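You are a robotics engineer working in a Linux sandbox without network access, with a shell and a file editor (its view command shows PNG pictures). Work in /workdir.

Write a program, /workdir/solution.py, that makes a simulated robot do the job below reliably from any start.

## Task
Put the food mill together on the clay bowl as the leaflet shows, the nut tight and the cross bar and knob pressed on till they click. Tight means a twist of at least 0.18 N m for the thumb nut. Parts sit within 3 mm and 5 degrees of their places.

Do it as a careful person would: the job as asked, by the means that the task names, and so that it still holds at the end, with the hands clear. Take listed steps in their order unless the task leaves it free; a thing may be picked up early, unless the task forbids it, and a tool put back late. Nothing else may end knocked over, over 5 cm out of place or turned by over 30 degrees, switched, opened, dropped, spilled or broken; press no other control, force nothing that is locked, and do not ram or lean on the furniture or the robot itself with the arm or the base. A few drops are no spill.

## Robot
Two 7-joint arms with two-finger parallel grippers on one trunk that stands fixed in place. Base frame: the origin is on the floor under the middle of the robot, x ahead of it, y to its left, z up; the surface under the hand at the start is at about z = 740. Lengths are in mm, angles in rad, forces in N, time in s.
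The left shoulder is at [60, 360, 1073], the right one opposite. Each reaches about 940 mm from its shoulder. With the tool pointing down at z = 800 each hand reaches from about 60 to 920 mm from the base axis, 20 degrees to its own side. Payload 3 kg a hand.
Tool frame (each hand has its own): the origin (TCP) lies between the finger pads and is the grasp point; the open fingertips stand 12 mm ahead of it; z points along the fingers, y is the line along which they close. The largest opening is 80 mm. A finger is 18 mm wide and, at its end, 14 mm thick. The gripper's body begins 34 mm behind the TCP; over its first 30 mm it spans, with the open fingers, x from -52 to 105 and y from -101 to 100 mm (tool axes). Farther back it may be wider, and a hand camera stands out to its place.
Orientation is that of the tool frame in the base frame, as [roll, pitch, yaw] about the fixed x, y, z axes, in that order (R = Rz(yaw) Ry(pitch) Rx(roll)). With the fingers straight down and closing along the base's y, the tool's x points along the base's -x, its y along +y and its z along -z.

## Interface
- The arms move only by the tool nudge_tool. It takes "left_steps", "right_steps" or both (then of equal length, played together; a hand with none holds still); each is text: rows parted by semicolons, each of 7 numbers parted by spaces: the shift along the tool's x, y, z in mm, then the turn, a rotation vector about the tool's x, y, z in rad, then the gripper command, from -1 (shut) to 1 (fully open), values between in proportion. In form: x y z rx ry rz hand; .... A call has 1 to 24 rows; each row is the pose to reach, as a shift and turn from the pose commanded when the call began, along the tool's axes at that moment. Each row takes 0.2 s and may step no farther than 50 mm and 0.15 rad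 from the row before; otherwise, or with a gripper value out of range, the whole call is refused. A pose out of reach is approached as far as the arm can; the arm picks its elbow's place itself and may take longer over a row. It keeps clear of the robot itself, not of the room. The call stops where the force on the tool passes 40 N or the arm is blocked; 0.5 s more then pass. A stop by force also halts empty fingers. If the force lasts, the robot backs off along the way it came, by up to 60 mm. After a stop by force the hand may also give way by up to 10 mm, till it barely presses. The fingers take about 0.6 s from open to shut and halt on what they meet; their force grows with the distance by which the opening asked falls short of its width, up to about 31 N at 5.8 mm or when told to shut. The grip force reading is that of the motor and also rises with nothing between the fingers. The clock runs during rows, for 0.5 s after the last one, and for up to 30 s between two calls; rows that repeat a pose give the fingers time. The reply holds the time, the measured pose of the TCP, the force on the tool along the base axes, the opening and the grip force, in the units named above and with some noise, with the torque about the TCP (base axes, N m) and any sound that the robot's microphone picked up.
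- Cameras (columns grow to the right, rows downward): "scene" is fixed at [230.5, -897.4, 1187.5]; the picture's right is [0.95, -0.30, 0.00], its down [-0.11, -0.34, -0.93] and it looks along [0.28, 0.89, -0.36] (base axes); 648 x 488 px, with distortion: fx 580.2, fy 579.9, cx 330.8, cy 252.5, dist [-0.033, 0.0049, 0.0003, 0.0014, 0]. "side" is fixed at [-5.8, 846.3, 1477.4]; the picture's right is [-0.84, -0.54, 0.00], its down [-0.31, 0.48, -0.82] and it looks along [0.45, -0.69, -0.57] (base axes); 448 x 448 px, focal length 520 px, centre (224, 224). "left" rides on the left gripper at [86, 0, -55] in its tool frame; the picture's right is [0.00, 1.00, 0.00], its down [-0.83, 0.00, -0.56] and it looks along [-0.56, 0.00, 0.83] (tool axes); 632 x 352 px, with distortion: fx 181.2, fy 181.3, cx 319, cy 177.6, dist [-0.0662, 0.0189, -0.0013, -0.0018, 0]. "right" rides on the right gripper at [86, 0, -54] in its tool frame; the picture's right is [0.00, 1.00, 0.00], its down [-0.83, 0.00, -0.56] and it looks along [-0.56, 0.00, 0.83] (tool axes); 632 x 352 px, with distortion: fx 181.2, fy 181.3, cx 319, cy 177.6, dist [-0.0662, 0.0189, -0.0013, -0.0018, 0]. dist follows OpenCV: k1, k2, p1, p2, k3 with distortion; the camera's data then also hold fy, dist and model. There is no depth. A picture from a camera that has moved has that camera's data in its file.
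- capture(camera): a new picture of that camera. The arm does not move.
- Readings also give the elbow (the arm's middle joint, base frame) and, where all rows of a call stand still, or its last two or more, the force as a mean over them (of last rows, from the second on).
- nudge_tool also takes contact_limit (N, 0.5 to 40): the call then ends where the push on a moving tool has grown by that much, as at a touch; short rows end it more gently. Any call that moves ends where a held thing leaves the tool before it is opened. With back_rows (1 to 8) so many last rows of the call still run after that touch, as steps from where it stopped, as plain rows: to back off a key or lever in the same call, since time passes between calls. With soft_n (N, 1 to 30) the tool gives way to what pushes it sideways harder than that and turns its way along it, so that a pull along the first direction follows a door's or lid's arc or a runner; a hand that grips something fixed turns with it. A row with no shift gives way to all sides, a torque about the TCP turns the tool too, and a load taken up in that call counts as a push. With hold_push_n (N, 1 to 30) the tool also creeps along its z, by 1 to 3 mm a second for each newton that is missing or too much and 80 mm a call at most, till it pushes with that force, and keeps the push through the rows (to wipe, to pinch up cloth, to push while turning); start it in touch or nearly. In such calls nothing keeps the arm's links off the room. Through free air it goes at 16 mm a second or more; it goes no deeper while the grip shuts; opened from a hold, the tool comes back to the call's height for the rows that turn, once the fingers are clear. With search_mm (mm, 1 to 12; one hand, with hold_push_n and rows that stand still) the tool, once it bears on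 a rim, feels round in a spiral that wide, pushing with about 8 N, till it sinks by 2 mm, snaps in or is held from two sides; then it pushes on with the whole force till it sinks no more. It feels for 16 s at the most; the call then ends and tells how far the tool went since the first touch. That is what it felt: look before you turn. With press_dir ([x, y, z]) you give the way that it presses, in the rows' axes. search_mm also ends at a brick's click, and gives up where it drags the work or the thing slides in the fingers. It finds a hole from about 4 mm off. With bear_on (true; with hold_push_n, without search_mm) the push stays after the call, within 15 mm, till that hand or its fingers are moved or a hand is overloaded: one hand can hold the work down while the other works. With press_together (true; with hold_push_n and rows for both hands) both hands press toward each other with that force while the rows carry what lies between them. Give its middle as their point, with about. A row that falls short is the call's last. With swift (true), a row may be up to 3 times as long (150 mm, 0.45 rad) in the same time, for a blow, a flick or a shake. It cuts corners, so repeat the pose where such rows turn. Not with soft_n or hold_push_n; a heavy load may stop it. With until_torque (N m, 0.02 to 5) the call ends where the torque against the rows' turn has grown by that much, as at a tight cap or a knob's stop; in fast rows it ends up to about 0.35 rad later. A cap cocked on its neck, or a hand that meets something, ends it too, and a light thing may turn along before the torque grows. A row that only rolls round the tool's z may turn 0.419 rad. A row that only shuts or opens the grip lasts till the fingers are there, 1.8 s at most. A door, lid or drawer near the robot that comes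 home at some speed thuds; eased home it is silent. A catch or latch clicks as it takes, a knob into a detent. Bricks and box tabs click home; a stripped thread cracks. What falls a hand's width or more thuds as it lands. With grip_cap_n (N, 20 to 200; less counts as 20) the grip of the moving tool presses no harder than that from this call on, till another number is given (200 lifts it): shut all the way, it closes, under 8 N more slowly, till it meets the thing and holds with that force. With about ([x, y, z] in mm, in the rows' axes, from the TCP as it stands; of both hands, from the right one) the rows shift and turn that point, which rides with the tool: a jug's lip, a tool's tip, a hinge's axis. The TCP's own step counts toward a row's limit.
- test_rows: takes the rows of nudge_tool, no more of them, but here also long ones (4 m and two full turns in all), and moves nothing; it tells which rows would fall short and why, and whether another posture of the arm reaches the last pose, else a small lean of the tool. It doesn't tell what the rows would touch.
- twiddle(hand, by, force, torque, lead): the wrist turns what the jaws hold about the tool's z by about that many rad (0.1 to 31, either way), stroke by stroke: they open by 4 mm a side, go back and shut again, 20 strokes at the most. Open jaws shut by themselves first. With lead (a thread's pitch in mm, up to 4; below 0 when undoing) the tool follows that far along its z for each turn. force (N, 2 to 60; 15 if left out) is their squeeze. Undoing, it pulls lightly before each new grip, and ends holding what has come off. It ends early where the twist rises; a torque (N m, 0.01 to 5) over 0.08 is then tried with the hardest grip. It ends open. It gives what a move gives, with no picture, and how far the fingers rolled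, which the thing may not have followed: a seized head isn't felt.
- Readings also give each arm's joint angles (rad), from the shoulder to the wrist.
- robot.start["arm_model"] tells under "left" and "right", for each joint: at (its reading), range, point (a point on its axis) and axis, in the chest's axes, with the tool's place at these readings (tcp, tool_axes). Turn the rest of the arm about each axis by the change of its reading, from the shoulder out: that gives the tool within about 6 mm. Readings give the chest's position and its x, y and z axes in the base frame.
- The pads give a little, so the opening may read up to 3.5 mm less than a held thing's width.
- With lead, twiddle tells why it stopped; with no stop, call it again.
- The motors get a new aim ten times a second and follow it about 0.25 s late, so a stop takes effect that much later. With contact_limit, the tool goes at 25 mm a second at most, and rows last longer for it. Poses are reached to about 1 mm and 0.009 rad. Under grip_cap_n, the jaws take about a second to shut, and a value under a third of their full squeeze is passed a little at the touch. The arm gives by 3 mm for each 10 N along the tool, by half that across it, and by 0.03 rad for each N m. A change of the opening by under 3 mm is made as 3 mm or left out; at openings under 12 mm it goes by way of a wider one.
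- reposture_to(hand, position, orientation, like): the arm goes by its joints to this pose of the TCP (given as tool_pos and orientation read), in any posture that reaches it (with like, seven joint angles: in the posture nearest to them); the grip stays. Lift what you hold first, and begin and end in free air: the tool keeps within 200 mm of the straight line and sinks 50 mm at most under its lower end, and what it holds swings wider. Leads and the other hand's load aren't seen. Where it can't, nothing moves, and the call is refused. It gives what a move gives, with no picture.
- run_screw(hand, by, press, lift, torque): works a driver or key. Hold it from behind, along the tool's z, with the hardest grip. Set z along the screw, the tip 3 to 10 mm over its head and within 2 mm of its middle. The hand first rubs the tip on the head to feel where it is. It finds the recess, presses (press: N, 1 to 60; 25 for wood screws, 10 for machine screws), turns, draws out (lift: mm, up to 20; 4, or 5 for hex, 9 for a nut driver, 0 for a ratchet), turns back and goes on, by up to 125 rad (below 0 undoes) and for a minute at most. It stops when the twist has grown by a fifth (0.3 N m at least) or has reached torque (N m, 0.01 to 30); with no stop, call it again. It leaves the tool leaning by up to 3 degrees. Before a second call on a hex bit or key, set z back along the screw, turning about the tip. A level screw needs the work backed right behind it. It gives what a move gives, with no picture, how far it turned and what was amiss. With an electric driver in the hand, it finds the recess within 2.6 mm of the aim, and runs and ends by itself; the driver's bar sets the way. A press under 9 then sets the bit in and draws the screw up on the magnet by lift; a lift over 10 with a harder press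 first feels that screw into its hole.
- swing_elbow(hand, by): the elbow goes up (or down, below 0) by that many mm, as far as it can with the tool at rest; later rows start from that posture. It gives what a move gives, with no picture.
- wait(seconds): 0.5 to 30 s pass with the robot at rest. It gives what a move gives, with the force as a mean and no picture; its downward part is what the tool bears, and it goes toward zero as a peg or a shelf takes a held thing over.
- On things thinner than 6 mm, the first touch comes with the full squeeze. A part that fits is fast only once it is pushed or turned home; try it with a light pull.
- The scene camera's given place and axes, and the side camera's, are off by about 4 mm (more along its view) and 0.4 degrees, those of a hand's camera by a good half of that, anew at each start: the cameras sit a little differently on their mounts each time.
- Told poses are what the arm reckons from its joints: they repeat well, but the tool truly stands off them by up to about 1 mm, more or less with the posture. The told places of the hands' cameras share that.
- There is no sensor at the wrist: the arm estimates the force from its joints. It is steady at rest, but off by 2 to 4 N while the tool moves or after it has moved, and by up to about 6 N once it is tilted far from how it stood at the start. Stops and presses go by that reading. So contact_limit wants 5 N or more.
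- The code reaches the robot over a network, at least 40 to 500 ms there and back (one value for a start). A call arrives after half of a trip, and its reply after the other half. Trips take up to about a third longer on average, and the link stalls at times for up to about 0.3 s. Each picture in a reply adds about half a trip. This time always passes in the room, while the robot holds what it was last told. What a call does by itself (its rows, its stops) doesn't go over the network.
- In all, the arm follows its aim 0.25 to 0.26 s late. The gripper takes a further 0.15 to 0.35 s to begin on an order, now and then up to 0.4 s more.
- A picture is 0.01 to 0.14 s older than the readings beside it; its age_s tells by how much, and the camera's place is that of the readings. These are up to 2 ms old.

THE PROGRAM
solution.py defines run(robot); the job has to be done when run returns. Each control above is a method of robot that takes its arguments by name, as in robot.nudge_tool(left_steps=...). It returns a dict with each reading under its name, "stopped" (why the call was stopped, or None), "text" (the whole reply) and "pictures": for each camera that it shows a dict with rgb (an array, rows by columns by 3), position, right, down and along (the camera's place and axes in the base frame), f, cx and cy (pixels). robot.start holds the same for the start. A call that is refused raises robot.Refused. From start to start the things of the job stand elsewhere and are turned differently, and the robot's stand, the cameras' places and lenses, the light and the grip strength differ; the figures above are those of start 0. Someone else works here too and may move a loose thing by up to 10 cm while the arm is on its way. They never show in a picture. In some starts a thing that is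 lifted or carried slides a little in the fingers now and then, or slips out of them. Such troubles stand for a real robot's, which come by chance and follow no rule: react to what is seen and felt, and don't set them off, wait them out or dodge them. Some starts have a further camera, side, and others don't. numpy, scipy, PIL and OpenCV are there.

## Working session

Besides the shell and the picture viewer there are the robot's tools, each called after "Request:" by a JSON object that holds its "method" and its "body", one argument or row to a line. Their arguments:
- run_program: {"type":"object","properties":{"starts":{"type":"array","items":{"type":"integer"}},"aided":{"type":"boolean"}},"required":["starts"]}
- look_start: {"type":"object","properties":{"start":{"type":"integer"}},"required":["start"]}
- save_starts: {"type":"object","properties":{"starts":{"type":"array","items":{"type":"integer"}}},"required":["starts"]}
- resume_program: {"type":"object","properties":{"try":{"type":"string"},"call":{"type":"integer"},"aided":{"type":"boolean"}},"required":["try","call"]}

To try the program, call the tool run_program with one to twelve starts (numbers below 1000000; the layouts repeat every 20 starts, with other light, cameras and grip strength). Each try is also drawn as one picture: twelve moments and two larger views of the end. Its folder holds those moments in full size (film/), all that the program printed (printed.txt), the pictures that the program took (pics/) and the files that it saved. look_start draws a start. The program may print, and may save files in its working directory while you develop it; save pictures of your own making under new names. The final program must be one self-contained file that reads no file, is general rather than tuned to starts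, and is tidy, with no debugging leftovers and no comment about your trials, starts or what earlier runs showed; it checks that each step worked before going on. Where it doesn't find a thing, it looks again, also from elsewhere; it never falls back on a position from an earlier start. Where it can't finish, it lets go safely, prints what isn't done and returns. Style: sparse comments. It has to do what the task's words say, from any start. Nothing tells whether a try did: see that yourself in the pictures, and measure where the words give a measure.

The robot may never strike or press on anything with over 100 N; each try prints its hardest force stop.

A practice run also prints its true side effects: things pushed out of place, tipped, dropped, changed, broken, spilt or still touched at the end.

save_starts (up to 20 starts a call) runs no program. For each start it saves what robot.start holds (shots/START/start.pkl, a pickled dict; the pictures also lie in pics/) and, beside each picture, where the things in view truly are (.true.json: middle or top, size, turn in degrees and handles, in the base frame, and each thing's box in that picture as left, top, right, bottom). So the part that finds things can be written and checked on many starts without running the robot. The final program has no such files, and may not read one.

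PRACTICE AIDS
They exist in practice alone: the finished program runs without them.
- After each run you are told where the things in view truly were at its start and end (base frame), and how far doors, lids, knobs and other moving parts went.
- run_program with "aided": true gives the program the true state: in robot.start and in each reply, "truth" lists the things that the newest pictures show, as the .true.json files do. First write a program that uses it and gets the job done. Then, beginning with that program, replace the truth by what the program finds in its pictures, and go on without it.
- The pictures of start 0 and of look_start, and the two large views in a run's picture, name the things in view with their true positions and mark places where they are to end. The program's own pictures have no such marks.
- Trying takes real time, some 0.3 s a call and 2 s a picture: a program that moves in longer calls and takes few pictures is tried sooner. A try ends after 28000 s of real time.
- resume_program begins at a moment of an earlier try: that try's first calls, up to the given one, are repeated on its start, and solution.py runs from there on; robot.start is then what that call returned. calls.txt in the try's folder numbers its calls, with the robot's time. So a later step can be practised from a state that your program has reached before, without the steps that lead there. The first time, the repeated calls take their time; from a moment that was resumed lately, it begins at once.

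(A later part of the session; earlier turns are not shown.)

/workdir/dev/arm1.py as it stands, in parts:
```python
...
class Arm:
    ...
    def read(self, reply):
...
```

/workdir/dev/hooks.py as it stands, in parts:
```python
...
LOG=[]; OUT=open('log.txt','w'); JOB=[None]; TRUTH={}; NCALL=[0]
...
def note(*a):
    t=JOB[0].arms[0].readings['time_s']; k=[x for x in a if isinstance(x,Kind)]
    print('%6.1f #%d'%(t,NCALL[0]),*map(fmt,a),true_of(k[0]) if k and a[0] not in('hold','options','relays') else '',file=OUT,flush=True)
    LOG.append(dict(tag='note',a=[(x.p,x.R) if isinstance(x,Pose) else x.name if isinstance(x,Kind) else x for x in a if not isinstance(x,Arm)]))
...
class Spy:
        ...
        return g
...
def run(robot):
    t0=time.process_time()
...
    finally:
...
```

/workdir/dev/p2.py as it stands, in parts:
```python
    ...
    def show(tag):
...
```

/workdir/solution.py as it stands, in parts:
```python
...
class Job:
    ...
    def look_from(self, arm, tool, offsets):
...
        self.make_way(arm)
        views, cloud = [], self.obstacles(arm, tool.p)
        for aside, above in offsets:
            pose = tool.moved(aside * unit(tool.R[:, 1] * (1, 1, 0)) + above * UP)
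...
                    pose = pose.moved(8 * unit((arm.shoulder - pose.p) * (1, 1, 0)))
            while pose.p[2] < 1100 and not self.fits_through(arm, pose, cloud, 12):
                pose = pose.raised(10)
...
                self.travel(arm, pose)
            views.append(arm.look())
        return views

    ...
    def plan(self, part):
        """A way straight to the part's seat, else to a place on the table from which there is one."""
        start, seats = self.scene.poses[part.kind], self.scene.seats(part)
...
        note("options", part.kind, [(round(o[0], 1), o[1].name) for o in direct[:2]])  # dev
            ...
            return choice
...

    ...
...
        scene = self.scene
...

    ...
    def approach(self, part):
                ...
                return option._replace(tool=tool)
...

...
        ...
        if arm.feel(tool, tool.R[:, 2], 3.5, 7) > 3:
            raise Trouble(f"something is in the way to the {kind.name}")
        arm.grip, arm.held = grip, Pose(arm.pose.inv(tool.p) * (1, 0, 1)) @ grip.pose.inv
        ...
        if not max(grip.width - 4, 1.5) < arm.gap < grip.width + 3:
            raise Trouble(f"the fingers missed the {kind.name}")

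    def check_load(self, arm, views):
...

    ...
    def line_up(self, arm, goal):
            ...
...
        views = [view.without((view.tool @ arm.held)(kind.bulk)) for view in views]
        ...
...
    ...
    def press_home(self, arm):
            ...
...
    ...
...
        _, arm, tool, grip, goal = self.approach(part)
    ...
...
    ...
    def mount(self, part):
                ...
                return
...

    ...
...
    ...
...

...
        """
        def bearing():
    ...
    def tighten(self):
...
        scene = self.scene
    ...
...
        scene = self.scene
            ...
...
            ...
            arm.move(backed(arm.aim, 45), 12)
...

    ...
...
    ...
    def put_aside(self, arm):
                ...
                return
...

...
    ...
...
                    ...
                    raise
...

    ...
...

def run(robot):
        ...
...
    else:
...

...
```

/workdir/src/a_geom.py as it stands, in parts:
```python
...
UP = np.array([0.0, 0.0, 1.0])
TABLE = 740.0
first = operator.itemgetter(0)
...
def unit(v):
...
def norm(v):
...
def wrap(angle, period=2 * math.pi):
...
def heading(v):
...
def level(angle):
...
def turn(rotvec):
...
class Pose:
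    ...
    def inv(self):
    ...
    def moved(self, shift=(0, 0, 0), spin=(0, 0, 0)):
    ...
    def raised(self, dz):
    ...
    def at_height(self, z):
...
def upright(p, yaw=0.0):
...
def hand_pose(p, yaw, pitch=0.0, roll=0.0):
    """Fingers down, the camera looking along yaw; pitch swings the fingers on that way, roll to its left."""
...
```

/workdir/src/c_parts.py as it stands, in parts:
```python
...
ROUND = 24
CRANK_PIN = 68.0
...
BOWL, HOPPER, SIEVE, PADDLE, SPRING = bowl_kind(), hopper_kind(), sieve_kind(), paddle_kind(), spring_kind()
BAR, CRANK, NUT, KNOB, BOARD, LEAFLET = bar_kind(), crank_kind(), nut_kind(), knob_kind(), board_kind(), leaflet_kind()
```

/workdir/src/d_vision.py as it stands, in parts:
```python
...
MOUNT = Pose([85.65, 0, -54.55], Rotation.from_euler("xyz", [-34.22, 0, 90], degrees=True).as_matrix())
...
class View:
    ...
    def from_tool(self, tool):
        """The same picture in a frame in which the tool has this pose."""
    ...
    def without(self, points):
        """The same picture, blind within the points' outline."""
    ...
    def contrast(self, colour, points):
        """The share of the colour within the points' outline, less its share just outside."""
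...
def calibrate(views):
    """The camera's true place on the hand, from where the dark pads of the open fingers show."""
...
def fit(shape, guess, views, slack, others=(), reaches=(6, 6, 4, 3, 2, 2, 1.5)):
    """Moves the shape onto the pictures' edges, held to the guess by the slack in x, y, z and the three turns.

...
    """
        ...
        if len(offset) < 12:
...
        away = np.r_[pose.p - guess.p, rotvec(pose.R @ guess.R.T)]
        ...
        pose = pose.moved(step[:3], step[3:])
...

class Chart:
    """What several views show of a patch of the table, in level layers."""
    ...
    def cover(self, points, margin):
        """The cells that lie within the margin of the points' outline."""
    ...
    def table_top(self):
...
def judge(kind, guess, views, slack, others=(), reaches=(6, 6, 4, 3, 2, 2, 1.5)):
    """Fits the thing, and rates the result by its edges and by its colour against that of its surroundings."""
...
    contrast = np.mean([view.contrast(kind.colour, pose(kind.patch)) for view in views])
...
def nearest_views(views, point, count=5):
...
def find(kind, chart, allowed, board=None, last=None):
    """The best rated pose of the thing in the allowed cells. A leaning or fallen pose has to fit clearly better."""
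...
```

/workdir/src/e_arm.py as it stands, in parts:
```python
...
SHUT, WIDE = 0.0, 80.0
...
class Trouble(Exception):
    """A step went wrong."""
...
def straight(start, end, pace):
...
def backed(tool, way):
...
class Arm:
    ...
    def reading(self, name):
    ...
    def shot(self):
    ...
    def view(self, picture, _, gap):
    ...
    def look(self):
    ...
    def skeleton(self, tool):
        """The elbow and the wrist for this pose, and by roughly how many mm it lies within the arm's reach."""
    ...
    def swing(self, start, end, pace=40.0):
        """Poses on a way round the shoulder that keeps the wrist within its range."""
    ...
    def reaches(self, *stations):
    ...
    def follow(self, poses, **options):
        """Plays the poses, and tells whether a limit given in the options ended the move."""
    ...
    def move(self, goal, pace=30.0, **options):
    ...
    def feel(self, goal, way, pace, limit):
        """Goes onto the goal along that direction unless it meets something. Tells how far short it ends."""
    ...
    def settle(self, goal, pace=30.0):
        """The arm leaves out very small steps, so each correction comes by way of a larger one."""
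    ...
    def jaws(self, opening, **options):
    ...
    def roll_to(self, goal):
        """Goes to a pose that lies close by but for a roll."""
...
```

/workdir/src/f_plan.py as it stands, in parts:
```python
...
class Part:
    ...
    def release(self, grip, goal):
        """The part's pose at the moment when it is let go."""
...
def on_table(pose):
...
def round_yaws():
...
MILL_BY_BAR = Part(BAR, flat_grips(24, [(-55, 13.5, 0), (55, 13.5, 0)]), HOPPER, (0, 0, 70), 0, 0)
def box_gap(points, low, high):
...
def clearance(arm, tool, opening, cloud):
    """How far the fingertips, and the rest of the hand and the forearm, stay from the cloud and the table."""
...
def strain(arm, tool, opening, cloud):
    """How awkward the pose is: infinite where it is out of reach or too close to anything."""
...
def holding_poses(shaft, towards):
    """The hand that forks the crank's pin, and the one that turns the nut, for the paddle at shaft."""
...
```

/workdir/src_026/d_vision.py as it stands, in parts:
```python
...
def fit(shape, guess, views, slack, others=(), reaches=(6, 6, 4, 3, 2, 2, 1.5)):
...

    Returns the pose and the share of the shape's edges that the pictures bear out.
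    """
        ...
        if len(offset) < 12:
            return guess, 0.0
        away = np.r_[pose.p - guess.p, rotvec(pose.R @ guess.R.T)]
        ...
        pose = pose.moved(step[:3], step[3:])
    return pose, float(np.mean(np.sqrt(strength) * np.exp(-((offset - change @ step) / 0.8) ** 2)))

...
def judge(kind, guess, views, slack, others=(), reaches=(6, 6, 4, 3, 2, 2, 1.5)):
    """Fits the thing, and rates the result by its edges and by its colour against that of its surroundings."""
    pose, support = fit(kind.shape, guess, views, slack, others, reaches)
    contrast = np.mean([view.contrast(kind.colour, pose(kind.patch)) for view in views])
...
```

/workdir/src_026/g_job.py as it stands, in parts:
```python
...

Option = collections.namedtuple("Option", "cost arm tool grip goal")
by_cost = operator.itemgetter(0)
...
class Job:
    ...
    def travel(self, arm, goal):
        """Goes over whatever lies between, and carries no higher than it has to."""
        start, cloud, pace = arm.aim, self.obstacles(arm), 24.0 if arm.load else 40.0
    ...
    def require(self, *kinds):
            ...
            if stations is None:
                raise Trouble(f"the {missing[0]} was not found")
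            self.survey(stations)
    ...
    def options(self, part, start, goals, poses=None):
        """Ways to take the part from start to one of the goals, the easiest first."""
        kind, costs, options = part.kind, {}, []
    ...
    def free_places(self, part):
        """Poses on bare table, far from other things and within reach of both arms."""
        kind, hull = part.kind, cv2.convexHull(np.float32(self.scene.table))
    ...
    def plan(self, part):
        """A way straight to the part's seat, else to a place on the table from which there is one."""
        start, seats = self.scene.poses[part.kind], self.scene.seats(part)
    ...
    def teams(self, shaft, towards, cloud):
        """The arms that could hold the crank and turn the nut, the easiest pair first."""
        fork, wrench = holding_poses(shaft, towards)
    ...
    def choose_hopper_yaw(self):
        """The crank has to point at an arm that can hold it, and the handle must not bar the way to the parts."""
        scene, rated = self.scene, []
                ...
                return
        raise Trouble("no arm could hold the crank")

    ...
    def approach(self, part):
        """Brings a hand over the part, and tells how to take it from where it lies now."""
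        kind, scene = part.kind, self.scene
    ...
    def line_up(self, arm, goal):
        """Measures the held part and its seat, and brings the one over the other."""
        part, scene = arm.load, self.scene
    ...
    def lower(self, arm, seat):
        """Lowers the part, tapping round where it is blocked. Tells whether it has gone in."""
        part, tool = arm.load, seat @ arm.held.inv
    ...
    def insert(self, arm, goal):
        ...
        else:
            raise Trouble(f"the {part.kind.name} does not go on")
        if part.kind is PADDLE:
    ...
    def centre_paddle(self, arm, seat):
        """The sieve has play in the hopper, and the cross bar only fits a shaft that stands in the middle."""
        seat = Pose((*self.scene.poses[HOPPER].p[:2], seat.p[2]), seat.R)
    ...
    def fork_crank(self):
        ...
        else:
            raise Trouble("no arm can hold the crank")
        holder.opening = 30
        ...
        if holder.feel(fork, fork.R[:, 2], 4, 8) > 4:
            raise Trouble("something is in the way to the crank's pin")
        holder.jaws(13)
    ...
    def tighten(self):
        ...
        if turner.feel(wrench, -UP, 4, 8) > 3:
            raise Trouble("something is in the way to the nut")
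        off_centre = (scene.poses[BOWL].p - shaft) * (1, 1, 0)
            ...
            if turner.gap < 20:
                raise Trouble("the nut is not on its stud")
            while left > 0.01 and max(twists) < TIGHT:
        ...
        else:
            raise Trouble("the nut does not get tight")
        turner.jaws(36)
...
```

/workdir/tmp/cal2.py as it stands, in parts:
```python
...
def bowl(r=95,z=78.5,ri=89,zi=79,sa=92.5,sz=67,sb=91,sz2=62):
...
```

```bash
cd /workdir && cat > src/g_scene.py <<'E'


# ---------------------------------------------------------------- the scene

THINGS = (BOWL, HOPPER, BOARD, LEAFLET, BAR, SIEVE, PADDLE, KNOB, NUT, CRANK, SPRING)
SURE = 0.52


def ends(kind, pose):
    """The pose and, for a thing that is the same at both ends, its reverse."""
    return [pose] + [pose @ Pose(2 * kind.middle * UP, turn([math.pi, 0, 0]))] * (kind in (SPRING, NUT))


def alike(kind, pose, reference):
    """Of the poses that look the same as this one, the nearest to the reference."""
    pose = max(ends(kind, pose), key=lambda end: end.R[:, 2] @ reference.R[:, 2])
    twist = (pose.inv @ reference).yaw
    return pose @ upright((0, 0, 0), twist - (kind.turns < ROUND) * wrap(twist, 2 * math.pi / kind.turns))


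def measure_hold(kind, held, views):
    """The thing's pose in the tool's frame, and its support. Where it has slid, it has done so downward."""
    down = views[-1].tool.R.T @ -UP
    plumb = Pose(R=turn([0, -math.atan2(down[0], down[2]), 0]))
    views, held = [view.from_tool(plumb) for view in views], plumb @ held
    spin, roll = 0.05 if kind is PADDLE else 0.02, 0.01 if kind in (BAR, CRANK) else 0.05
    snug = fit(kind.shape, held, views, (0.5, 0.4, 0.5, 0.01, 0.02, spin), reaches=(4, 3, 2, 2, 1.5))
    size = np.linalg.norm(held(kind.bulk), axis=1).max()
    slack = (2 if kind is HOPPER else 0.15, 0.5, 4, roll, 0.1, spin)
    starts = [Pose((0, 0, z), turn([a * min(2 * roll, 10 / size), b * min(0.2, 12 / size), 0])) @ held
              for z in (0, 4, 8, 12) for a in (0, -1, 1) for b in (0, -1, 1)]
    rough = sorted((fit(kind.shape, start, views[-1:], slack, reaches=(8, 6, 4, 3, 2)) for start in starts), key=first)
    slid = max((fit(kind.shape, pose, views, slack, reaches=(3, 2, 1.5)) for _, pose in rough[-6:]), key=first)
    note("hold", kind, held, snug, slid)  # dev
    support, pose = slid if slid[0] > snug[0] + 0.04 else snug
    return support, plumb.inv @ pose


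class Scene:
    """Where the things were last seen, which of them belong to the mill by now, and which are fast on it."""

    def __init__(self):
        self.poses, self.mill, self.fast, self.table, self.hopper_yaw = {}, [], set(), None, 0.0

    def cloud(self, near=None, without=(), poses=None):
        poses = {**self.poses, **(poses or {})}
        points = np.vstack([np.zeros((0, 3))] + [pose(k.bulk) for k, pose in poses.items() if k not in without])
        return points if near is None else points[np.linalg.norm(points[:, :2] - near[:2], axis=1) < 420]

    def loose_top(self, carried):
        """The top of the tallest thing that someone may have moved meanwhile."""
        return self.cloud(without=(LEAFLET, carried, *self.mill))[:, 2].max(initial=TABLE + 20)

    def others(self, kind):
        return [(other.shape, self.poses[other]) for other in self.mill if other is not kind]

    def over_bowl(self, pose):
        return BOWL in self.poses and norm((pose.p - self.poses[BOWL].p)[:2]) < 100 and pose.p[2] > TABLE + 45

    def seats(self, part):
        """The poses in which the part is in its place."""
        kind = part.kind
        if part.base not in (BOWL, *self.mill):
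            return []
        place = (self.poses[part.base] @ part.seat).p
        yaw = self.hopper_yaw if kind is HOPPER else self.poses[HOPPER].yaw
        if kind is BAR:
            place[:2] = (place[:2] + self.poses[PADDLE].p[:2]) / 2
        if kind is CRANK:
            yaw += wrap(self.poses[PADDLE].yaw - yaw, math.pi / 2)
        return [upright(place, yaw + 2 * math.pi * k / kind.turns) for k in range(kind.turns)]

    def seat_like(self, part, pose):
        return min(self.seats(part), key=lambda seat: seat.apart(pose)[1])

    def search(self, kind, chart, known):
        allowed = chart.cover(self.table, 4)
        for other in known:
            similar = other.colour == kind.colour or (kind is SPRING and other is not BOARD)
            if other is not kind and other not in self.mill[1:] and (similar or other in (BOWL, HOPPER, LEAFLET)):
                allowed &= ~chart.cover(self.poses[other](other.bulk * (0.8 if other is BOWL else 1)), 4)
        rating, pose = find(kind, chart, allowed, self.poses.get(BOARD), self.poses.get(kind))
        note("search", kind, rating, pose)  # dev
        return pose if rating > SURE else None

    def survey(self, views):
        if self.mill:
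            with contextlib.suppress(Trouble):
                self.spot_mill(nearest_views(views, self.poses[HOPPER].p))
        chart = Chart(views, (150, -700), (1150, 800))
        if self.table is None:
            self.table = chart.places(np.argwhere(chart.table_top()))
        known = list(self.mill)
        for kind in THINGS:
            pose = None if kind in self.mill else self.search(kind, chart, known)
            if pose is not None:
                self.poses[kind] = pose
                known.append(kind)
        self.poses = {kind: self.poses[kind] for kind in known}

    def spot(self, kind, views):
        """Looks for a loose thing round its last place. The newest view has to show it, too."""
        middle = self.poses[kind](kind.middle)[:2]
        pose = self.search(kind, Chart(views, middle - 160, middle + 160), self.poses)
        if pose is None:
            return False
        if kind is SPRING:
            pose = fit(kind.shape, pose, views, (3, 3, 0.1, 0.003, 0.003, 0.1))[1]
        self.poses[kind] = pose
        return judge(kind, pose, views[-1:], np.zeros(6), reaches=(2,))[0] > 0.7 * SURE

    def spot_mill(self, views):
        """Measures the hopper on the bowl, and takes the parts in it along."""
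        last, slack, others = self.poses[HOPPER], (5, 5, 1, 0.004, 0.004, 0.1), self.others(HOPPER)
        fits = [fit(HOPPER.shape, last, views, slack, others)]
        if fits[0][0] < 0.33:
            chart = Chart(views, last.p[:2] - 160, last.p[:2] + 160)
            guesses = chart.search(HOPPER, upright(last.p * UP), np.ones(chart.size, bool))
            fits += [fit(HOPPER.shape, guess, views, slack, others) for _, guess in guesses]
        support, pose = max(fits, key=first)
        note("mill", HOPPER, support, pose)  # dev
        if support < 0.25:
            raise Trouble("the mill is not where it was")
        shift = upright(pose.p, pose.yaw) @ last.inv
        for kind in self.mill:
            if kind is not BOWL or norm(pose.p - last.p) > 15:
                self.poses[kind] = shift @ self.poses[kind]

    def refine(self, kind, views):
        """Measures a part of the mill that has some play."""
        slack = (0.7, 0.7, 0.3, 0.003, 0.003, 0.05)
        support, pose = fit(kind.shape, self.poses[kind], views, slack, self.others(kind), (4, 3, 2, 2, 1.5))
        note("refine", kind, support, pose)  # dev
        if support > 0.25:
            self.poses[kind] = pose

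    def off_centre(self, views):
        """The way from the hopper's middle to the bowl's."""
        hopper = self.poses[HOPPER]
        guesses = [pose.at_height(hopper.p[2] - PARTS[HOPPER].seat.p[2]) for pose in (self.poses[BOWL], upright(hopper.p))]
        support, pose = max((fit(BOWL.shape, guess, views, (5, 5, 0.3, 0.003, 0.003, 0.01), [(HOPPER.shape, hopper)])
                             for guess in guesses), key=first)
        note("bowl", BOWL, support, pose, pose.p - hopper.p)  # dev
        if support < 0.25:
            raise Trouble("the bowl does not show under the hopper")
        self.poses[BOWL] = pose
        return (pose.p - hopper.p) * (1, 1, 0)

    def inspect(self, part, views):
        """Tells whether the part shows in its place: True, False where it sits askew, None where it doesn't show."""
        kind = part.kind
        if kind is not HOPPER:
            self.spot_mill(views)
        seat = self.seat_like(part, self.poses[kind]).raised(-6 * (kind is NUT and kind in self.fast))
        fits = [fit(kind.shape, seat.raised(lift), views, (2, 2, 2, 0.03, 0.03, 0.1), self.others(kind))
                for lift in ((0,) if kind is SPRING else (0, -6, 7, 14))]
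        support, pose = max(fits, key=lambda found: found[0] - 0.004 * abs(found[1].p[2] - seat.p[2]))
        rating = support + np.mean([view.contrast(kind.colour, pose(kind.patch)) for view in views])
        note("inspect", kind, support, rating, seat, pose)  # dev
        if rating < 0.42:
            return None
        if kind is SPRING:
            pose = seat
        off = pose.p - seat.p
        sunk = -8 if kind is NUT else -4
        sits = norm(off[:2]) < (11 if kind is HOPPER else 4.5) and sunk < off[2] < 4 and pose.tilt < 0.07
        self.poses[kind] = upright((*pose.p[:2], seat.p[2]), pose.yaw) if sits else pose
        return sits
E
git mv 2>/dev/null; rm src/g_job.py
cat > src/h_job.py <<'E'


# ---------------------------------------------------------------- the job

Option = collections.namedtuple("Option", "cost arm tool grip goal")
SURVEY = ((380, 110, 0), (680, 130, 0), (760, 430, 0), (600, 470, -1.2))
SECOND_SURVEY = ((450, 0, 0.6), (620, 20, -0.6), (700, 290, 0.6), (420, 330, -0.7))
TAPS = [r * level(2 * math.pi * k / count) for r, count in ((0, 1), (1.2, 6), (0, 1), (2.3, 8)) for k in range(count)]
STROKE, SNUG, TIGHT = 0.73, 0.15, 0.24


class Job:
    def __init__(self, robot):
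        readings = dict(robot.start)
        self.arms = [Arm(robot, name, readings) for name in ("left", "right")]
        self.scene = Scene()
        self.tried, self.regrips, self.strokes, self.centred = [], collections.Counter(), 0, False

    # ---- getting about

    def fits_through(self, arm, tool, cloud, margin):
        gaps = list(clearance(arm, tool, arm.gap, cloud))
        if arm.load:
            bulk, pose = arm.load.kind.bulk, tool @ arm.held
            gaps += [box_gap(pose.inv(cloud), bulk.min(0), bulk.max(0)), pose(bulk)[:, 2].min() - TABLE]
        return min(gaps) > margin

    def obstacles(self, arm, near=None):
        return self.scene.cloud(near, [arm.load.kind] if arm.load else [])

    def travel(self, arm, goal):
        """Goes over whatever lies between, and carries no higher than it has to."""
        start, cloud, pace = arm.aim, self.obstacles(arm), 24.0 if arm.load else 40.0
        far = norm((goal.p - start.p)[:2]) > 110 or start.apart(goal)[1] > 0.5
        floor = min(start.p[2], goal.p[2])
        if far and arm.load:
            hang = start.p[2] - (start @ arm.held)(arm.load.kind.bulk)[:, 2].min()
            floor = max(floor, self.scene.loose_top(arm.load.kind) + 12 + hang)
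        elif far:
            floor = max(floor, TABLE + 125 if LEAFLET in self.scene.poses else 1075)
        path, needs = [start] + arm.swing(start, goal.at_height(start.p[2]), pace), []
        for pose in path:
            near = cloud[np.linalg.norm(cloud[:, :2] - pose.p[:2], axis=1) < 420]
            z = max(floor, near[:, 2].max(initial=0) + 120)
            while z > floor and self.fits_through(arm, pose.at_height(max(z - 12, floor)), near, 20 if far else 9):
                z = max(z - 12, floor)
            needs.append(min(z, 1120))
        needs[0], needs[-1] = max(needs[0], start.p[2] * (not far)), max(needs[-1], goal.p[2])
        heights = [min(max(needs[:k + 2]), max(needs[max(k - 1, 0):])) for k in range(len(path))]
        stations = [start] + [pose.at_height(z) for pose, z in zip(path, heights)] + [goal]
        arm.follow([pose for a, b in zip(stations, stations[1:]) if max(a.apart(b)) > 1e-3
                    for pose in straight(a, b, pace + 1)] or [goal])

    def park(self, arm):
        if not arm.parked:
            self.travel(arm, arm.rest)

    def make_way(self, arm):
        for other in self.arms:
            if other is not arm:
                self.park(other)

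    def look_from(self, arm, tool, offsets):
        """Views from beside and above the tool pose, each drawn in and raised as far as it takes."""
        self.make_way(arm)
        views, cloud = [], self.obstacles(arm, tool.p)
        for aside, above in offsets:
            pose = tool.moved(aside * unit(tool.R[:, 1] * (1, 1, 0)) + above * UP)
            for _ in range(20):
                if arm.skeleton(pose)[2] < 0 and norm((pose.p - arm.shoulder)[:2]) > 500:
                    pose = pose.moved(8 * unit((arm.shoulder - pose.p) * (1, 1, 0)))
            while pose.p[2] < 1100 and not self.fits_through(arm, pose, cloud, 12):
                pose = pose.raised(10)
            with contextlib.suppress(OutOfReach):
                self.travel(arm, pose)
            views.append(arm.look())
        return views

    def survey(self, stations=SURVEY):
        views = []
        for arm in self.arms:
            self.make_way(arm)
            arm.opening, shots = WIDE, []
            for x, y, yaw in stations:
                with contextlib.suppress(OutOfReach):
                    self.travel(arm, hand_pose((x, y * arm.side, 1075), yaw * arm.side, -0.17))
                shots.append(arm.shot())
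            self.park(arm)
            shots.append(arm.shot())
            if arm.mount is MOUNT:
                arm.calibrate(shots)
            views += [arm.view(*shot) for shot in shots]
        self.scene.survey(views)

    def require(self, *kinds):
        for stations in (SURVEY, SECOND_SURVEY, None):
            missing = [kind.name for kind in kinds if kind not in self.scene.poses]
            if not missing:
                return
            if stations is None:
                raise Trouble(f"the {missing[0]} was not found")
            self.survey(stations)

    # ---- planning

    def options(self, part, start, goals, poses=None):
        """Ways to take the part from start to one of the goals, the easiest first."""
        kind, options = part.kind, []
        clouds = {"from": self.scene.cloud(start.p, poses={**(poses or {}), kind: start})}
        if goals:
            clouds["to"] = self.scene.cloud(goals[0].p, [kind], poses)
        costs = {}

        def cost(arm, tool, grip, where):
            key = (arm.name, where, *np.round([*tool.p, *30 * tool.R.ravel()]))
            if key not in costs:
                costs[key] = strain(arm, tool, grip.opening, clouds[where])
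            return costs[key]

        fallen = start.tilt > 0.6
        uses = {"fallen"} if fallen else {"any", "relay"}
        if goals and not on_table(goals[0]):
            uses &= {"any"}
        for arm, pose, grip in itertools.product(self.arms, ends(kind, start) if fallen else [start], part.grips):
            tool = pose @ grip.pose
            if grip.use in uses and (taking := grip.bother + cost(arm, tool, grip, "from")) < math.inf:
                taking += 1.5 * sum(np.all(np.less(tool.apart(other), (30, 0.4))) for other in self.tried)
                placings = [(cost(arm, (part.release(grip, goal) @ grip.pose).raised(3), grip, "to"), goal)
                            for goal in goals]
                placing, goal = min(placings, key=first, default=(0, None))
                if placing < math.inf:
                    options.append(Option(taking + placing, arm, tool, grip, goal))
        return sorted(options, key=first)

    def free_places(self, part, start):
        """Poses on bare table, far from other things and within reach of both arms."""
        kind, hull = part.kind, cv2.convexHull(np.float32(self.scene.table))
        cloud, radius = self.scene.cloud(without=[kind])[::3], np.linalg.norm(kind.bulk[:, :2], axis=1).max()
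        rated = []
        for x, y in itertools.product(range(300, 860, 35), range(-420, 421, 35)):
            room = (np.linalg.norm(cloud[:, :2] - (x, y), axis=1) - 0.7 * np.minimum(cloud[:, 2] - TABLE, 100)).min()
            reach = max(norm(arm.shoulder[:2] - (x, y)) for arm in self.arms)
            if room > radius + 15 and cv2.pointPolygonTest(hull, (x, y), True) > radius + 25:
                rated.append((max(reach - 700, 0) - min(room - radius, 70) + 0.1 * norm(start.p[:2] - (x, y)), x, y))
        chosen = []
        for _, x, y in sorted(rated):
            if all(math.dist((x, y), place) > 100 for place in chosen):
                chosen.append((x, y))
        yaws = round_yaws()[::1 if kind.turns == ROUND else 2]
        return [[upright((x, y, TABLE), yaw) for yaw in yaws] for x, y in chosen[:6]]

    def first_in_reach(self, part, options):
        for option in options[:60:3]:
            _, arm, tool, grip, goal = option
            self.make_way(arm)
            end = tool if goal is None else part.release(grip, goal) @ grip.pose
            if arm.reaches(tool.raised(110), tool, tool.raised(110), end.raised(80), end):
                return option
        return None

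    def plan(self, part):
        """A way straight to the part's seat, else to a place on the table from which there is one."""
        start, seats = self.scene.poses[part.kind], self.scene.seats(part)
        direct = self.options(part, start, seats) if seats else []
        note("options", part.kind, [(round(o[0], 1), o[1].name) for o in direct[:2]])  # dev
        if choice := self.first_in_reach(part, [option for option in direct if option.cost < 8]):
            return choice
        relays = []
        for places in self.free_places(part, start):
            for goals in [places] if part.kind.turns == ROUND else [[place] for place in places]:
                there = self.options(part, start, goals)
                if there and (onward := self.options(part, there[0].goal, seats)):
                    relays += [option._replace(cost=option.cost + onward[0].cost) for option in there[:6]]
            if len(relays) > 10:
                break
        note("relays", part.kind, [(round(o[0], 1), o[1].name) for o in sorted(relays, key=first)[:2]])  # dev
        if choice := self.first_in_reach(part, sorted(direct + relays, key=first)):
            return choice
        raise Trouble(f"there is no way to take the {part.kind.name}")

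    def teams(self, shaft, towards, cloud):
        """The arms that could hold the crank and turn the nut, the easiest pair first."""
        fork, wrench = holding_poses(shaft, towards)
        teams = []
        for holder, turner in itertools.permutations(self.arms):
            cost = strain(holder, fork, 30, cloud) + strain(holder, backed(fork, 50), 30, cloud)
            cost += max(strain(turner, wrench.moved(spin=k * STROKE * UP), 36, cloud) for k in (-1, 1))
            cost += abs(wrap(heading(holder.shoulder - shaft) - towards)) ** 2
            cost += 4 * max(0, math.cos(heading(turner.shoulder - shaft) - towards))
            if cost < math.inf:
                teams.append((cost, holder, turner))
        return sorted(teams, key=first)

    def choose_hopper_yaw(self):
        """The crank has to point at an arm that can hold it, and the handle must not bar the way to the parts."""
        scene, rated = self.scene, []
        seat = (scene.poses[BOWL] @ PARTS[HOPPER].seat).p
        for yaw in round_yaws():
            mill = {HOPPER: upright(seat, yaw)}
            teams = self.teams(seat + 6 * UP, yaw, scene.cloud(seat, [k for k in PARTS if k is not HOPPER], mill))
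            if not teams:
                continue
            cost, bulk = teams[0][0], mill[HOPPER](HOPPER.bulk[::4])
            for kind in (k for k in PARTS if k is not HOPPER and k in scene.poses):
                points = scene.poses[kind](kind.bulk[::4])
                apart = np.linalg.norm(points[:, None, :2] - bulk[:, :2], axis=2).min()
                if apart < 130:
                    taking = self.options(PARTS[kind], scene.poses[kind], [], mill)
                    cost += min(taking[0].cost if taking else 20, 20) - 1.5 + 30 * (apart < 8)
            placing = self.options(PARTS[HOPPER], scene.poses[HOPPER], list(mill.values()))
            rated.append((cost + min(placing[0].cost if placing else 8, 8), yaw, teams[0][1]))
        note("yaws", [(round(c, 1), round(math.degrees(y))) for c, y, _ in sorted(rated, key=first)[:4]])  # dev
        for _, yaw, holder in sorted(rated, key=first):
            fork = holding_poses(seat + 6 * UP, yaw)[0]
            if holder.reaches(backed(fork, 50).raised(60), backed(fork, 50), fork):
                return yaw
        raise Trouble("no arm could hold the crank")

    def barred_part(self):
        """A part that a hand can take now, but not when its turn comes and the mill stands in the way."""
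        scene = self.scene
        mill = {BOWL: upright(scene.poses[BOWL].p, scene.hopper_yaw)}
        for kind, part in PARTS.items():
            start = scene.poses.get(kind)
            if start and not self.options(part, start, [], mill) and self.options(part, start, []):
                return part
            mill[kind] = mill[part.base] @ part.seat
        return None

    # ---- taking and placing

    def approach(self, part):
        """Brings a hand over the part, and tells how to take it from where it lies now."""
        kind, scene = part.kind, self.scene
        for _ in range(5):
            self.require(BOWL, kind)
            option = self.plan(part)
            arm, expected = option.arm, scene.poses[kind]
            arm.opening = option.grip.opening
            self.tried.append(option.tool)
            if not any(scene.spot(kind, self.look_from(arm, option.tool, offsets))
                       for offsets in (((-35, 85), (35, 85), (0, 45)), ((40, 170), (-40, 150)))):
                del scene.poses[kind]
                continue
            seen = alike(kind, scene.poses[kind], expected)
            tool = seen @ expected.inv @ option.tool
            shift, angle = seen.apart(expected)
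            if shift < 15 and angle < 0.25 and strain(arm, tool, arm.opening, scene.cloud(tool.p)) < math.inf:
                return option._replace(tool=tool)
        raise Trouble(f"the {kind.name} is not where a hand can take it")

    def grasp(self, kind, arm, tool, grip, squeeze=200):
        arm.settle(backed(tool, 30))
        note("grasp", kind, tool)  # dev
        if arm.feel(tool, tool.R[:, 2], 3.5, 7) > 3:
            raise Trouble(f"something is in the way to the {kind.name}")
        arm.grip, arm.held = grip, Pose(arm.pose.inv(tool.p) * (1, 0, 1)) @ grip.pose.inv
        arm.jaws(SHUT, grip_cap_n=squeeze)
        if not max(grip.width - 4, 1.5) < arm.gap < grip.width + 3:
            raise Trouble(f"the fingers missed the {kind.name}")

    def check_load(self, arm, views):
        """Measures how the part sits in the fingers, and tells whether it sits well."""
        if arm.load.kind is SPRING:
            return True
        support, held = measure_hold(arm.load.kind, arm.held, views)
        if support > 0.33:
            arm.held = held
        return support > 0.33 and held.apart(arm.grip.pose.inv)[1] < 0.13

    def let_go(self, arm, pose):
        self.scene.poses[arm.load.kind] = pose
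        arm.jaws(arm.grip.opening)
        arm.move(backed(arm.aim, 45), 12)

    def set_down(self, arm, goal):
        pose = arm.load.release(arm.grip, goal)
        self.check_load(arm, self.look_from(arm, pose @ arm.held.inv, ((0, 35),)))
        tool = pose @ arm.held.inv
        arm.move(tool.raised(16), 10)
        arm.feel(tool.raised(-4), -UP, 1.8, 6)
        self.let_go(arm, goal)

    def line_up(self, arm, goal):
        """Measures the held part and its seat, and brings the one over the other."""
        part, kind, scene = arm.load, arm.load.kind, self.scene
        top = scene.cloud(without=set(THINGS) - {BOWL, *scene.mill})[:, 2].max()
        hover, side = max(part.lead, top - goal.p[2]) + 18, np.sign(arm.held.p[1])
        asides = (0, 65 * side, 130 * side) if kind is HOPPER else (-32, 32, 0)
        views = self.look_from(arm, goal @ arm.held.inv, [(aside, hover + 8 * (aside != 0)) for aside in asides])
        if not self.check_load(arm, views) and self.regrips[kind] < 2:
            self.regrips[kind] += 1
            raise Trouble(f"the {kind.name} has shifted in the fingers")
        views = [view.without((view.tool @ arm.held)(kind.bulk)) for view in views]
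        if kind is not HOPPER:
            scene.spot_mill(views)
        elif not scene.spot(BOWL, views):
            raise Trouble("the bowl is not where it was")
        if PADDLE in scene.mill:
            scene.refine(CRANK if kind is KNOB else PADDLE, views)
        seat = scene.seat_like(part, goal)
        tool = seat @ arm.held.inv
        note("seat", kind, seat, tool)  # dev
        self.travel(arm, tool.raised(hover))
        arm.settle(tool.raised(max(part.lead, arm.grip.drop) + 4), 12)
        return seat

    def lower(self, arm, seat):
        """Lowers the part, tapping round where it is blocked. Tells whether it has gone in."""
        part, tool = arm.load, seat @ arm.held.inv
        end = arm.grip.drop or -1.5
        for count, tap in enumerate(TAPS[:part.taps]):
            aim = tool.moved(tap)
            if count:
                arm.follow([arm.aim.raised(3), aim.at_height(arm.aim.p[2] + 3)])
            short = end + arm.feel(aim.raised(end), -UP, 1.8, 9 if part.clicks else 6)
            note("down", part.kind, tap, short)  # dev
            if short < max(part.leeway, end + 4):
                return True
        arm.move(arm.aim.at_height(tool.p[2] + part.lead + 18), 5)
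        return False

    def centre_paddle(self, arm, seat):
        """The sieve has play in the hopper, and the cross bar only fits a shaft that stands in the middle."""
        seat = Pose((*self.scene.poses[HOPPER].p[:2], seat.p[2]), seat.R)
        tool = seat @ arm.held.inv
        arm.follow([arm.aim.raised(3), tool.at_height(arm.aim.p[2] + 4)])
        arm.feel(tool.raised(-1.5), -UP, 1.8, 6)
        return seat

    def press_home(self, arm):
        limits = [14, 18, 22, 26, 30]
        while "snap" not in arm.heard and "click" not in arm.heard:
            if not limits:
                raise Trouble(f"the {arm.load.kind.name} did not click")
            limit = limits.pop(0)
            arm.feel(arm.aim.raised(-6 - 0.35 * limit), -UP, 1.2, limit)
            note("press", limit, arm.heard, arm.pose)  # dev
        self.scene.fast.add(arm.load.kind)

    def insert(self, arm, goal):
        part, arm.heard = arm.load, ""
        for _ in range(2):
            seat = self.line_up(arm, goal)
            if self.lower(arm, seat):
                break
        else:
            raise Trouble(f"the {part.kind.name} does not go on")
        if part.kind is PADDLE:
            seat = self.centre_paddle(arm, seat)
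        if part.clicks:
            self.press_home(arm)
        self.let_go(arm, seat)

    def bring(self, part):
        """Takes the part to its seat, or to a better place on the table."""
        _, arm, tool, grip, goal = self.approach(part)
        self.grasp(part.kind, arm, tool, grip)
        arm.load = part
        arm.move(arm.aim.raised(25), 6)
        if on_table(goal):
            self.set_down(arm, goal)
        else:
            self.insert(arm, goal)

    def nearest_arm(self, point):
        return min(self.arms, key=lambda arm: (arm.parked, norm(arm.shoulder - point)))

    def confirm(self, part):
        """Looks whether the part sits in its place. If it doesn't, it counts as a loose thing again."""
        scene, kind = self.scene, part.kind
        middle = scene.poses[kind](kind.middle)
        arm = self.nearest_arm(middle)
        for offsets in (((35, 85), (-35, 85)), ((75, 75), (-75, 75), (0, 55))):
            sits = scene.inspect(part, self.look_from(arm, Pose(middle, arm.aim.R), offsets))
            if sits:
                break
        scene.mill = [other for other in scene.mill if other is not kind]
        if kind in scene.fast or (sits and not part.clicks):
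            scene.mill = [*(scene.mill or [BOWL]), kind]
        elif sits is None:
            del scene.poses[kind]
        return kind in scene.mill

    def mount(self, part):
        scene, kind = self.scene, part.kind
        for _ in range(7):
            if not (kind in scene.poses and scene.over_bowl(scene.poses[kind]) and self.confirm(part)):
                self.bring(part)
            elif kind is NUT and kind not in scene.fast:
                self.tighten()
            else:
                return
        raise Trouble(f"the {kind.name} does not stay in its place")

    # ---- the nut

    def fork_crank(self, shaft, towards):
        """One hand takes the crank's pin between its fingers and swings it over the bar. Tells both hands' roles."""
        fork, _ = holding_poses(shaft, self.scene.poses[CRANK].yaw)
        for _, holder, turner in self.teams(shaft, towards, self.scene.cloud(shaft)):
            self.make_way(holder)
            if holder.reaches(backed(fork, 50).raised(60), backed(fork, 50), fork):
                break
        else:
            raise Trouble("no arm can hold the crank")
        holder.opening = 30
        self.travel(holder, backed(fork, 50))
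        holder.settle(backed(fork, 30))
        if holder.feel(fork, fork.R[:, 2], 4, 8) > 4:
            raise Trouble("something is in the way to the crank's pin")
        holder.jaws(13)
        holder.move(holding_poses(shaft, towards)[0], 4)
        self.scene.poses[CRANK] = upright(self.scene.poses[CRANK].p, towards)
        return holder, turner

    def stroke(self, holder, turner, wrench, outward, snug):
        """Turns the nut on, and tells the greatest twist, which shows in the force of the pin on the holding hand.

        Till the nut is snug, a push toward the gripped pin keeps the crank square on the shaft.
        """
        def bearing():
            return holder.reading("force") @ np.cross(outward, UP) * CRANK_PIN / 1000

        pushing = not snug and self.strokes > 8
        if pushing != (holder.opening == SHUT):
            holder.jaws(SHUT if pushing else 13, grip_cap_n=20)
        turner.roll_to(wrench.raised(-min(0.2 * self.strokes, 1.5)).moved(spin=STROKE * UP))
        rest, twists, steps = bearing(), [], 8 if snug else 2
        turner.jaws(SHUT, grip_cap_n=200 if snug else 20)
        if turner.gap < 20:
            self.strokes = 0
            raise Trouble("the nut is not on its stud")
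        self.strokes += 1
        if pushing:
            turner.move(turner.aim.moved(4 * outward))
        for _ in range(steps):
            stopped = turner.roll(2 * STROKE / steps, until_torque=0.6)
            twists.append(bearing() - rest)
            if stopped or twists[-1] > (TIGHT if snug else SNUG):
                break
        if pushing:
            turner.move(turner.aim.moved(-4 * outward))
        turner.jaws(33)
        note("stroke", self.strokes, twists, holder.gap)  # dev
        return max(twists)

    def tighten(self):
        """The nut counts as tight once it has resisted three strokes running: the first bite may ease off again."""
        scene = self.scene
        shaft, towards = scene.poses[PADDLE].p, scene.poses[HOPPER].yaw + 0.03
        holder, turner = self.fork_crank(shaft, towards)
        wrench = holding_poses(shaft, towards)[1]
        turner.opening = 36
        self.travel(turner, wrench.raised(60))
        turner.settle(wrench.raised(25))
        if turner.feel(wrench, -UP, 4, 8) > 3:
            raise Trouble("something is in the way to the nut")
        peaks = [0.0]
        while min(peaks[-3:]) < TIGHT:
            if len(peaks) > 50:
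                raise Trouble("the nut does not get tight")
            peaks.append(self.stroke(holder, turner, wrench, level(towards), max(peaks[-2:]) > SNUG))
        scene.fast.add(NUT)
        self.clear_hands()

    # ---- the end

    def centre_mill(self):
        """The hopper has play on the bowl: slides it to the middle by the cross bar."""
        scene = self.scene
        for _ in range(5):
            option = self.first_in_reach(MILL_BY_BAR, self.options(MILL_BY_BAR, scene.poses[BAR], []))
            if option is None:
                raise Trouble("there is no way to take the mill")
            _, arm, tool, grip, _ = option
            arm.opening = grip.opening
            views = self.look_from(arm, Pose(scene.poses[BAR].p, tool.R), ((-110, 80), (110, 80), (0, 80)))
            scene.spot_mill(views)
            off = scene.off_centre(views)
            if norm(off) < 1.4:
                self.centred = True
                return
            tool = scene.poses[BAR] @ grip.pose
            self.travel(arm, backed(tool, 45))
            self.grasp(BAR, arm, tool, grip, squeeze=20)
            arm.move(arm.aim.moved(off + 0.5 * unit(off)), 5)
            arm.jaws(grip.opening)
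            arm.move(backed(arm.aim, 45), 12)
        raise Trouble("the mill does not stay in the middle of the bowl")

    # ---- when things go wrong

    def look_for_lost(self, arm):
        """Looks where the part has come down. Over the bowl it may have fallen into its place."""
        scene, part, pose = self.scene, arm.lost, arm.pose @ arm.held
        note("SLIP", part.kind, pose)  # dev
        arm.lost, arm.opening = None, arm.grip.opening
        if scene.over_bowl(pose) and scene.seats(part):
            scene.poses[part.kind] = scene.seat_like(part, pose)
            arm.move(arm.aim.raised(40), 12)
            return
        scene.poses[part.kind] = below = upright(pose.at_height(TABLE).p, pose.yaw)
        arm.move(arm.aim.raised(40), 12)
        above = hand_pose(below.p, heading(below.p - arm.shoulder), -0.17)
        if not scene.spot(part.kind, self.look_from(arm, above, ((-90, 190), (90, 190), (0, 150)))):
            del scene.poses[part.kind]

    def put_aside(self, arm):
        part, grip = arm.load, arm.grip
        arm.move(arm.aim.raised(part.lead + 20), 8)
        for places in self.free_places(part, arm.aim):
            cloud = self.scene.cloud(places[0].p, [part.kind])
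            cost, goal = min(((strain(arm, (part.release(grip, goal) @ grip.pose).raised(3), grip.opening, cloud), goal)
                              for goal in places), key=first)
            if cost < math.inf:
                self.set_down(arm, goal)
                return
        raise Trouble(f"there is no room to put the {part.kind.name} down")

    def clear_hands(self):
        """Puts down what the hands carry, and takes them away, the more upright one first."""
        for arm in sorted(self.arms, key=lambda arm: arm.aim.R[2, 2]):
            if arm.load:
                self.put_aside(arm)
            elif not arm.parked and arm.aim.p[2] < TABLE + 200:
                arm.jaws(max(arm.opening, min(arm.gap + 14, WIDE), 30))
                arm.move(backed(arm.aim, 50), 10)
            self.park(arm)

    def persist(self, step, *arguments):
        """Tries the step again after a trouble, unless the same one keeps coming up."""
        troubles = collections.Counter()
        while True:
            try:
                if lost := [arm for arm in self.arms if arm.lost]:
                    self.look_for_lost(lost[0])
                elif troubles:
                    self.clear_hands()
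                    if sum(troubles.values()) > 1:
                        self.survey()
                return step(*arguments)
            except Trouble as trouble:
                note("TROUBLE", str(trouble))  # dev
                troubles[str(trouble)] += 1
                if troubles[str(trouble)] > (6 if isinstance(trouble, Slip) else 3) or sum(troubles.values()) > 12:
                    raise
                print(f"Trying again: {trouble}.")

    def give_up(self):
        with contextlib.suppress(Trouble):
            self.clear_hands()
        for arm in self.arms:
            with contextlib.suppress(Trouble):
                if arm.load:
                    arm.feel(arm.aim.at_height(TABLE), -UP, 5, 7)
                    self.let_go(arm, arm.pose @ arm.held)
                self.park(arm)

    # ---- the whole

    def prepare(self):
        self.require(BOWL, HOPPER)
        for _ in range(3):
            self.scene.hopper_yaw = self.choose_hopper_yaw()
            if (part := self.barred_part()) is None:
                return
            self.bring(part)

    def assemble(self):
        self.persist(self.prepare)
        for part in PARTS.values():
            self.persist(self.mount, part)
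        self.persist(self.centre_mill)
        self.persist(self.clear_hands)

    def left_to_do(self):
        steps = [f"fit the {kind.name}" for kind in PARTS if kind not in self.scene.mill]
        steps += ["tighten the nut"] * (NUT not in self.scene.fast) + ["centre the mill"] * (not self.centred)
        return steps + [f"take the {arm.name} hand away" for arm in self.arms if not arm.parked]


def run(robot):
    job = Job(robot)
    try:
        job.assemble()
    except Trouble as trouble:
        job.give_up()
        print(f"Stopped because {trouble}. Not done: {', '.join(job.left_to_do()) or 'nothing'}.")
    else:
        print("The food mill stands assembled on the bowl.")
E
python3 - <<'E'
def sub(f,a,b):
    s=open(f).read(); assert s.count(a)==1,(f,a,s.count(a)); open(f,'w').write(s.replace(a,b))
f='src/d_vision.py'
sub(f,"    Returns the pose and the share of the shape's edges that the pictures bear out.","    Returns its support, the share of the shape's edges that the pictures bear out, and the pose.")
sub(f,"return guess, 0.0","return 0.0, guess")
sub(f,"    return pose, float(np.mean(np.sqrt(strength) * np.exp(-((offset - change @ step) / 0.8) ** 2)))","    return float(np.mean(np.sqrt(strength) * np.exp(-((offset - change @ step) / 0.8) ** 2))), pose")
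sub(f,"pose, support = fit(kind.shape, guess, views, slack, others, reaches)","support, pose = fit(kind.shape, guess, views, slack, others, reaches)")
f='dev/hooks.py'
s=open(f).read(); a=s.index('def run(robot)')
s=s[:a]+'''_Job,_run=Job,run
def Job(robot):
    JOB[0]=_Job(robot); return JOB[0]
def run(robot):
    t0=time.process_time()
    try: _run(Spy(robot))
    finally:
        pickle.dump(LOG+[dict(tag='cal',arms={a.name:(a.mount.p,a.bias,a.tint) for a in JOB[0].arms})],open('log.pkl','wb')); print('cpu %.0f'%(time.process_time()-t0))
'''
s=s.replace("not in('snug','slid','options','relays')","not in('hold','options','relays')")
open(f,'w').write(s)
E
grep -n "ends\b" src/f_plan.py; python3 dev/build.py dev dev/hooks.py
```

```text
113:    gaps = [min(box_gap(points, *ends), tool.p[2] + (ends * up).min(0).sum() - TABLE) for ends in boxes]
1766 lines
```

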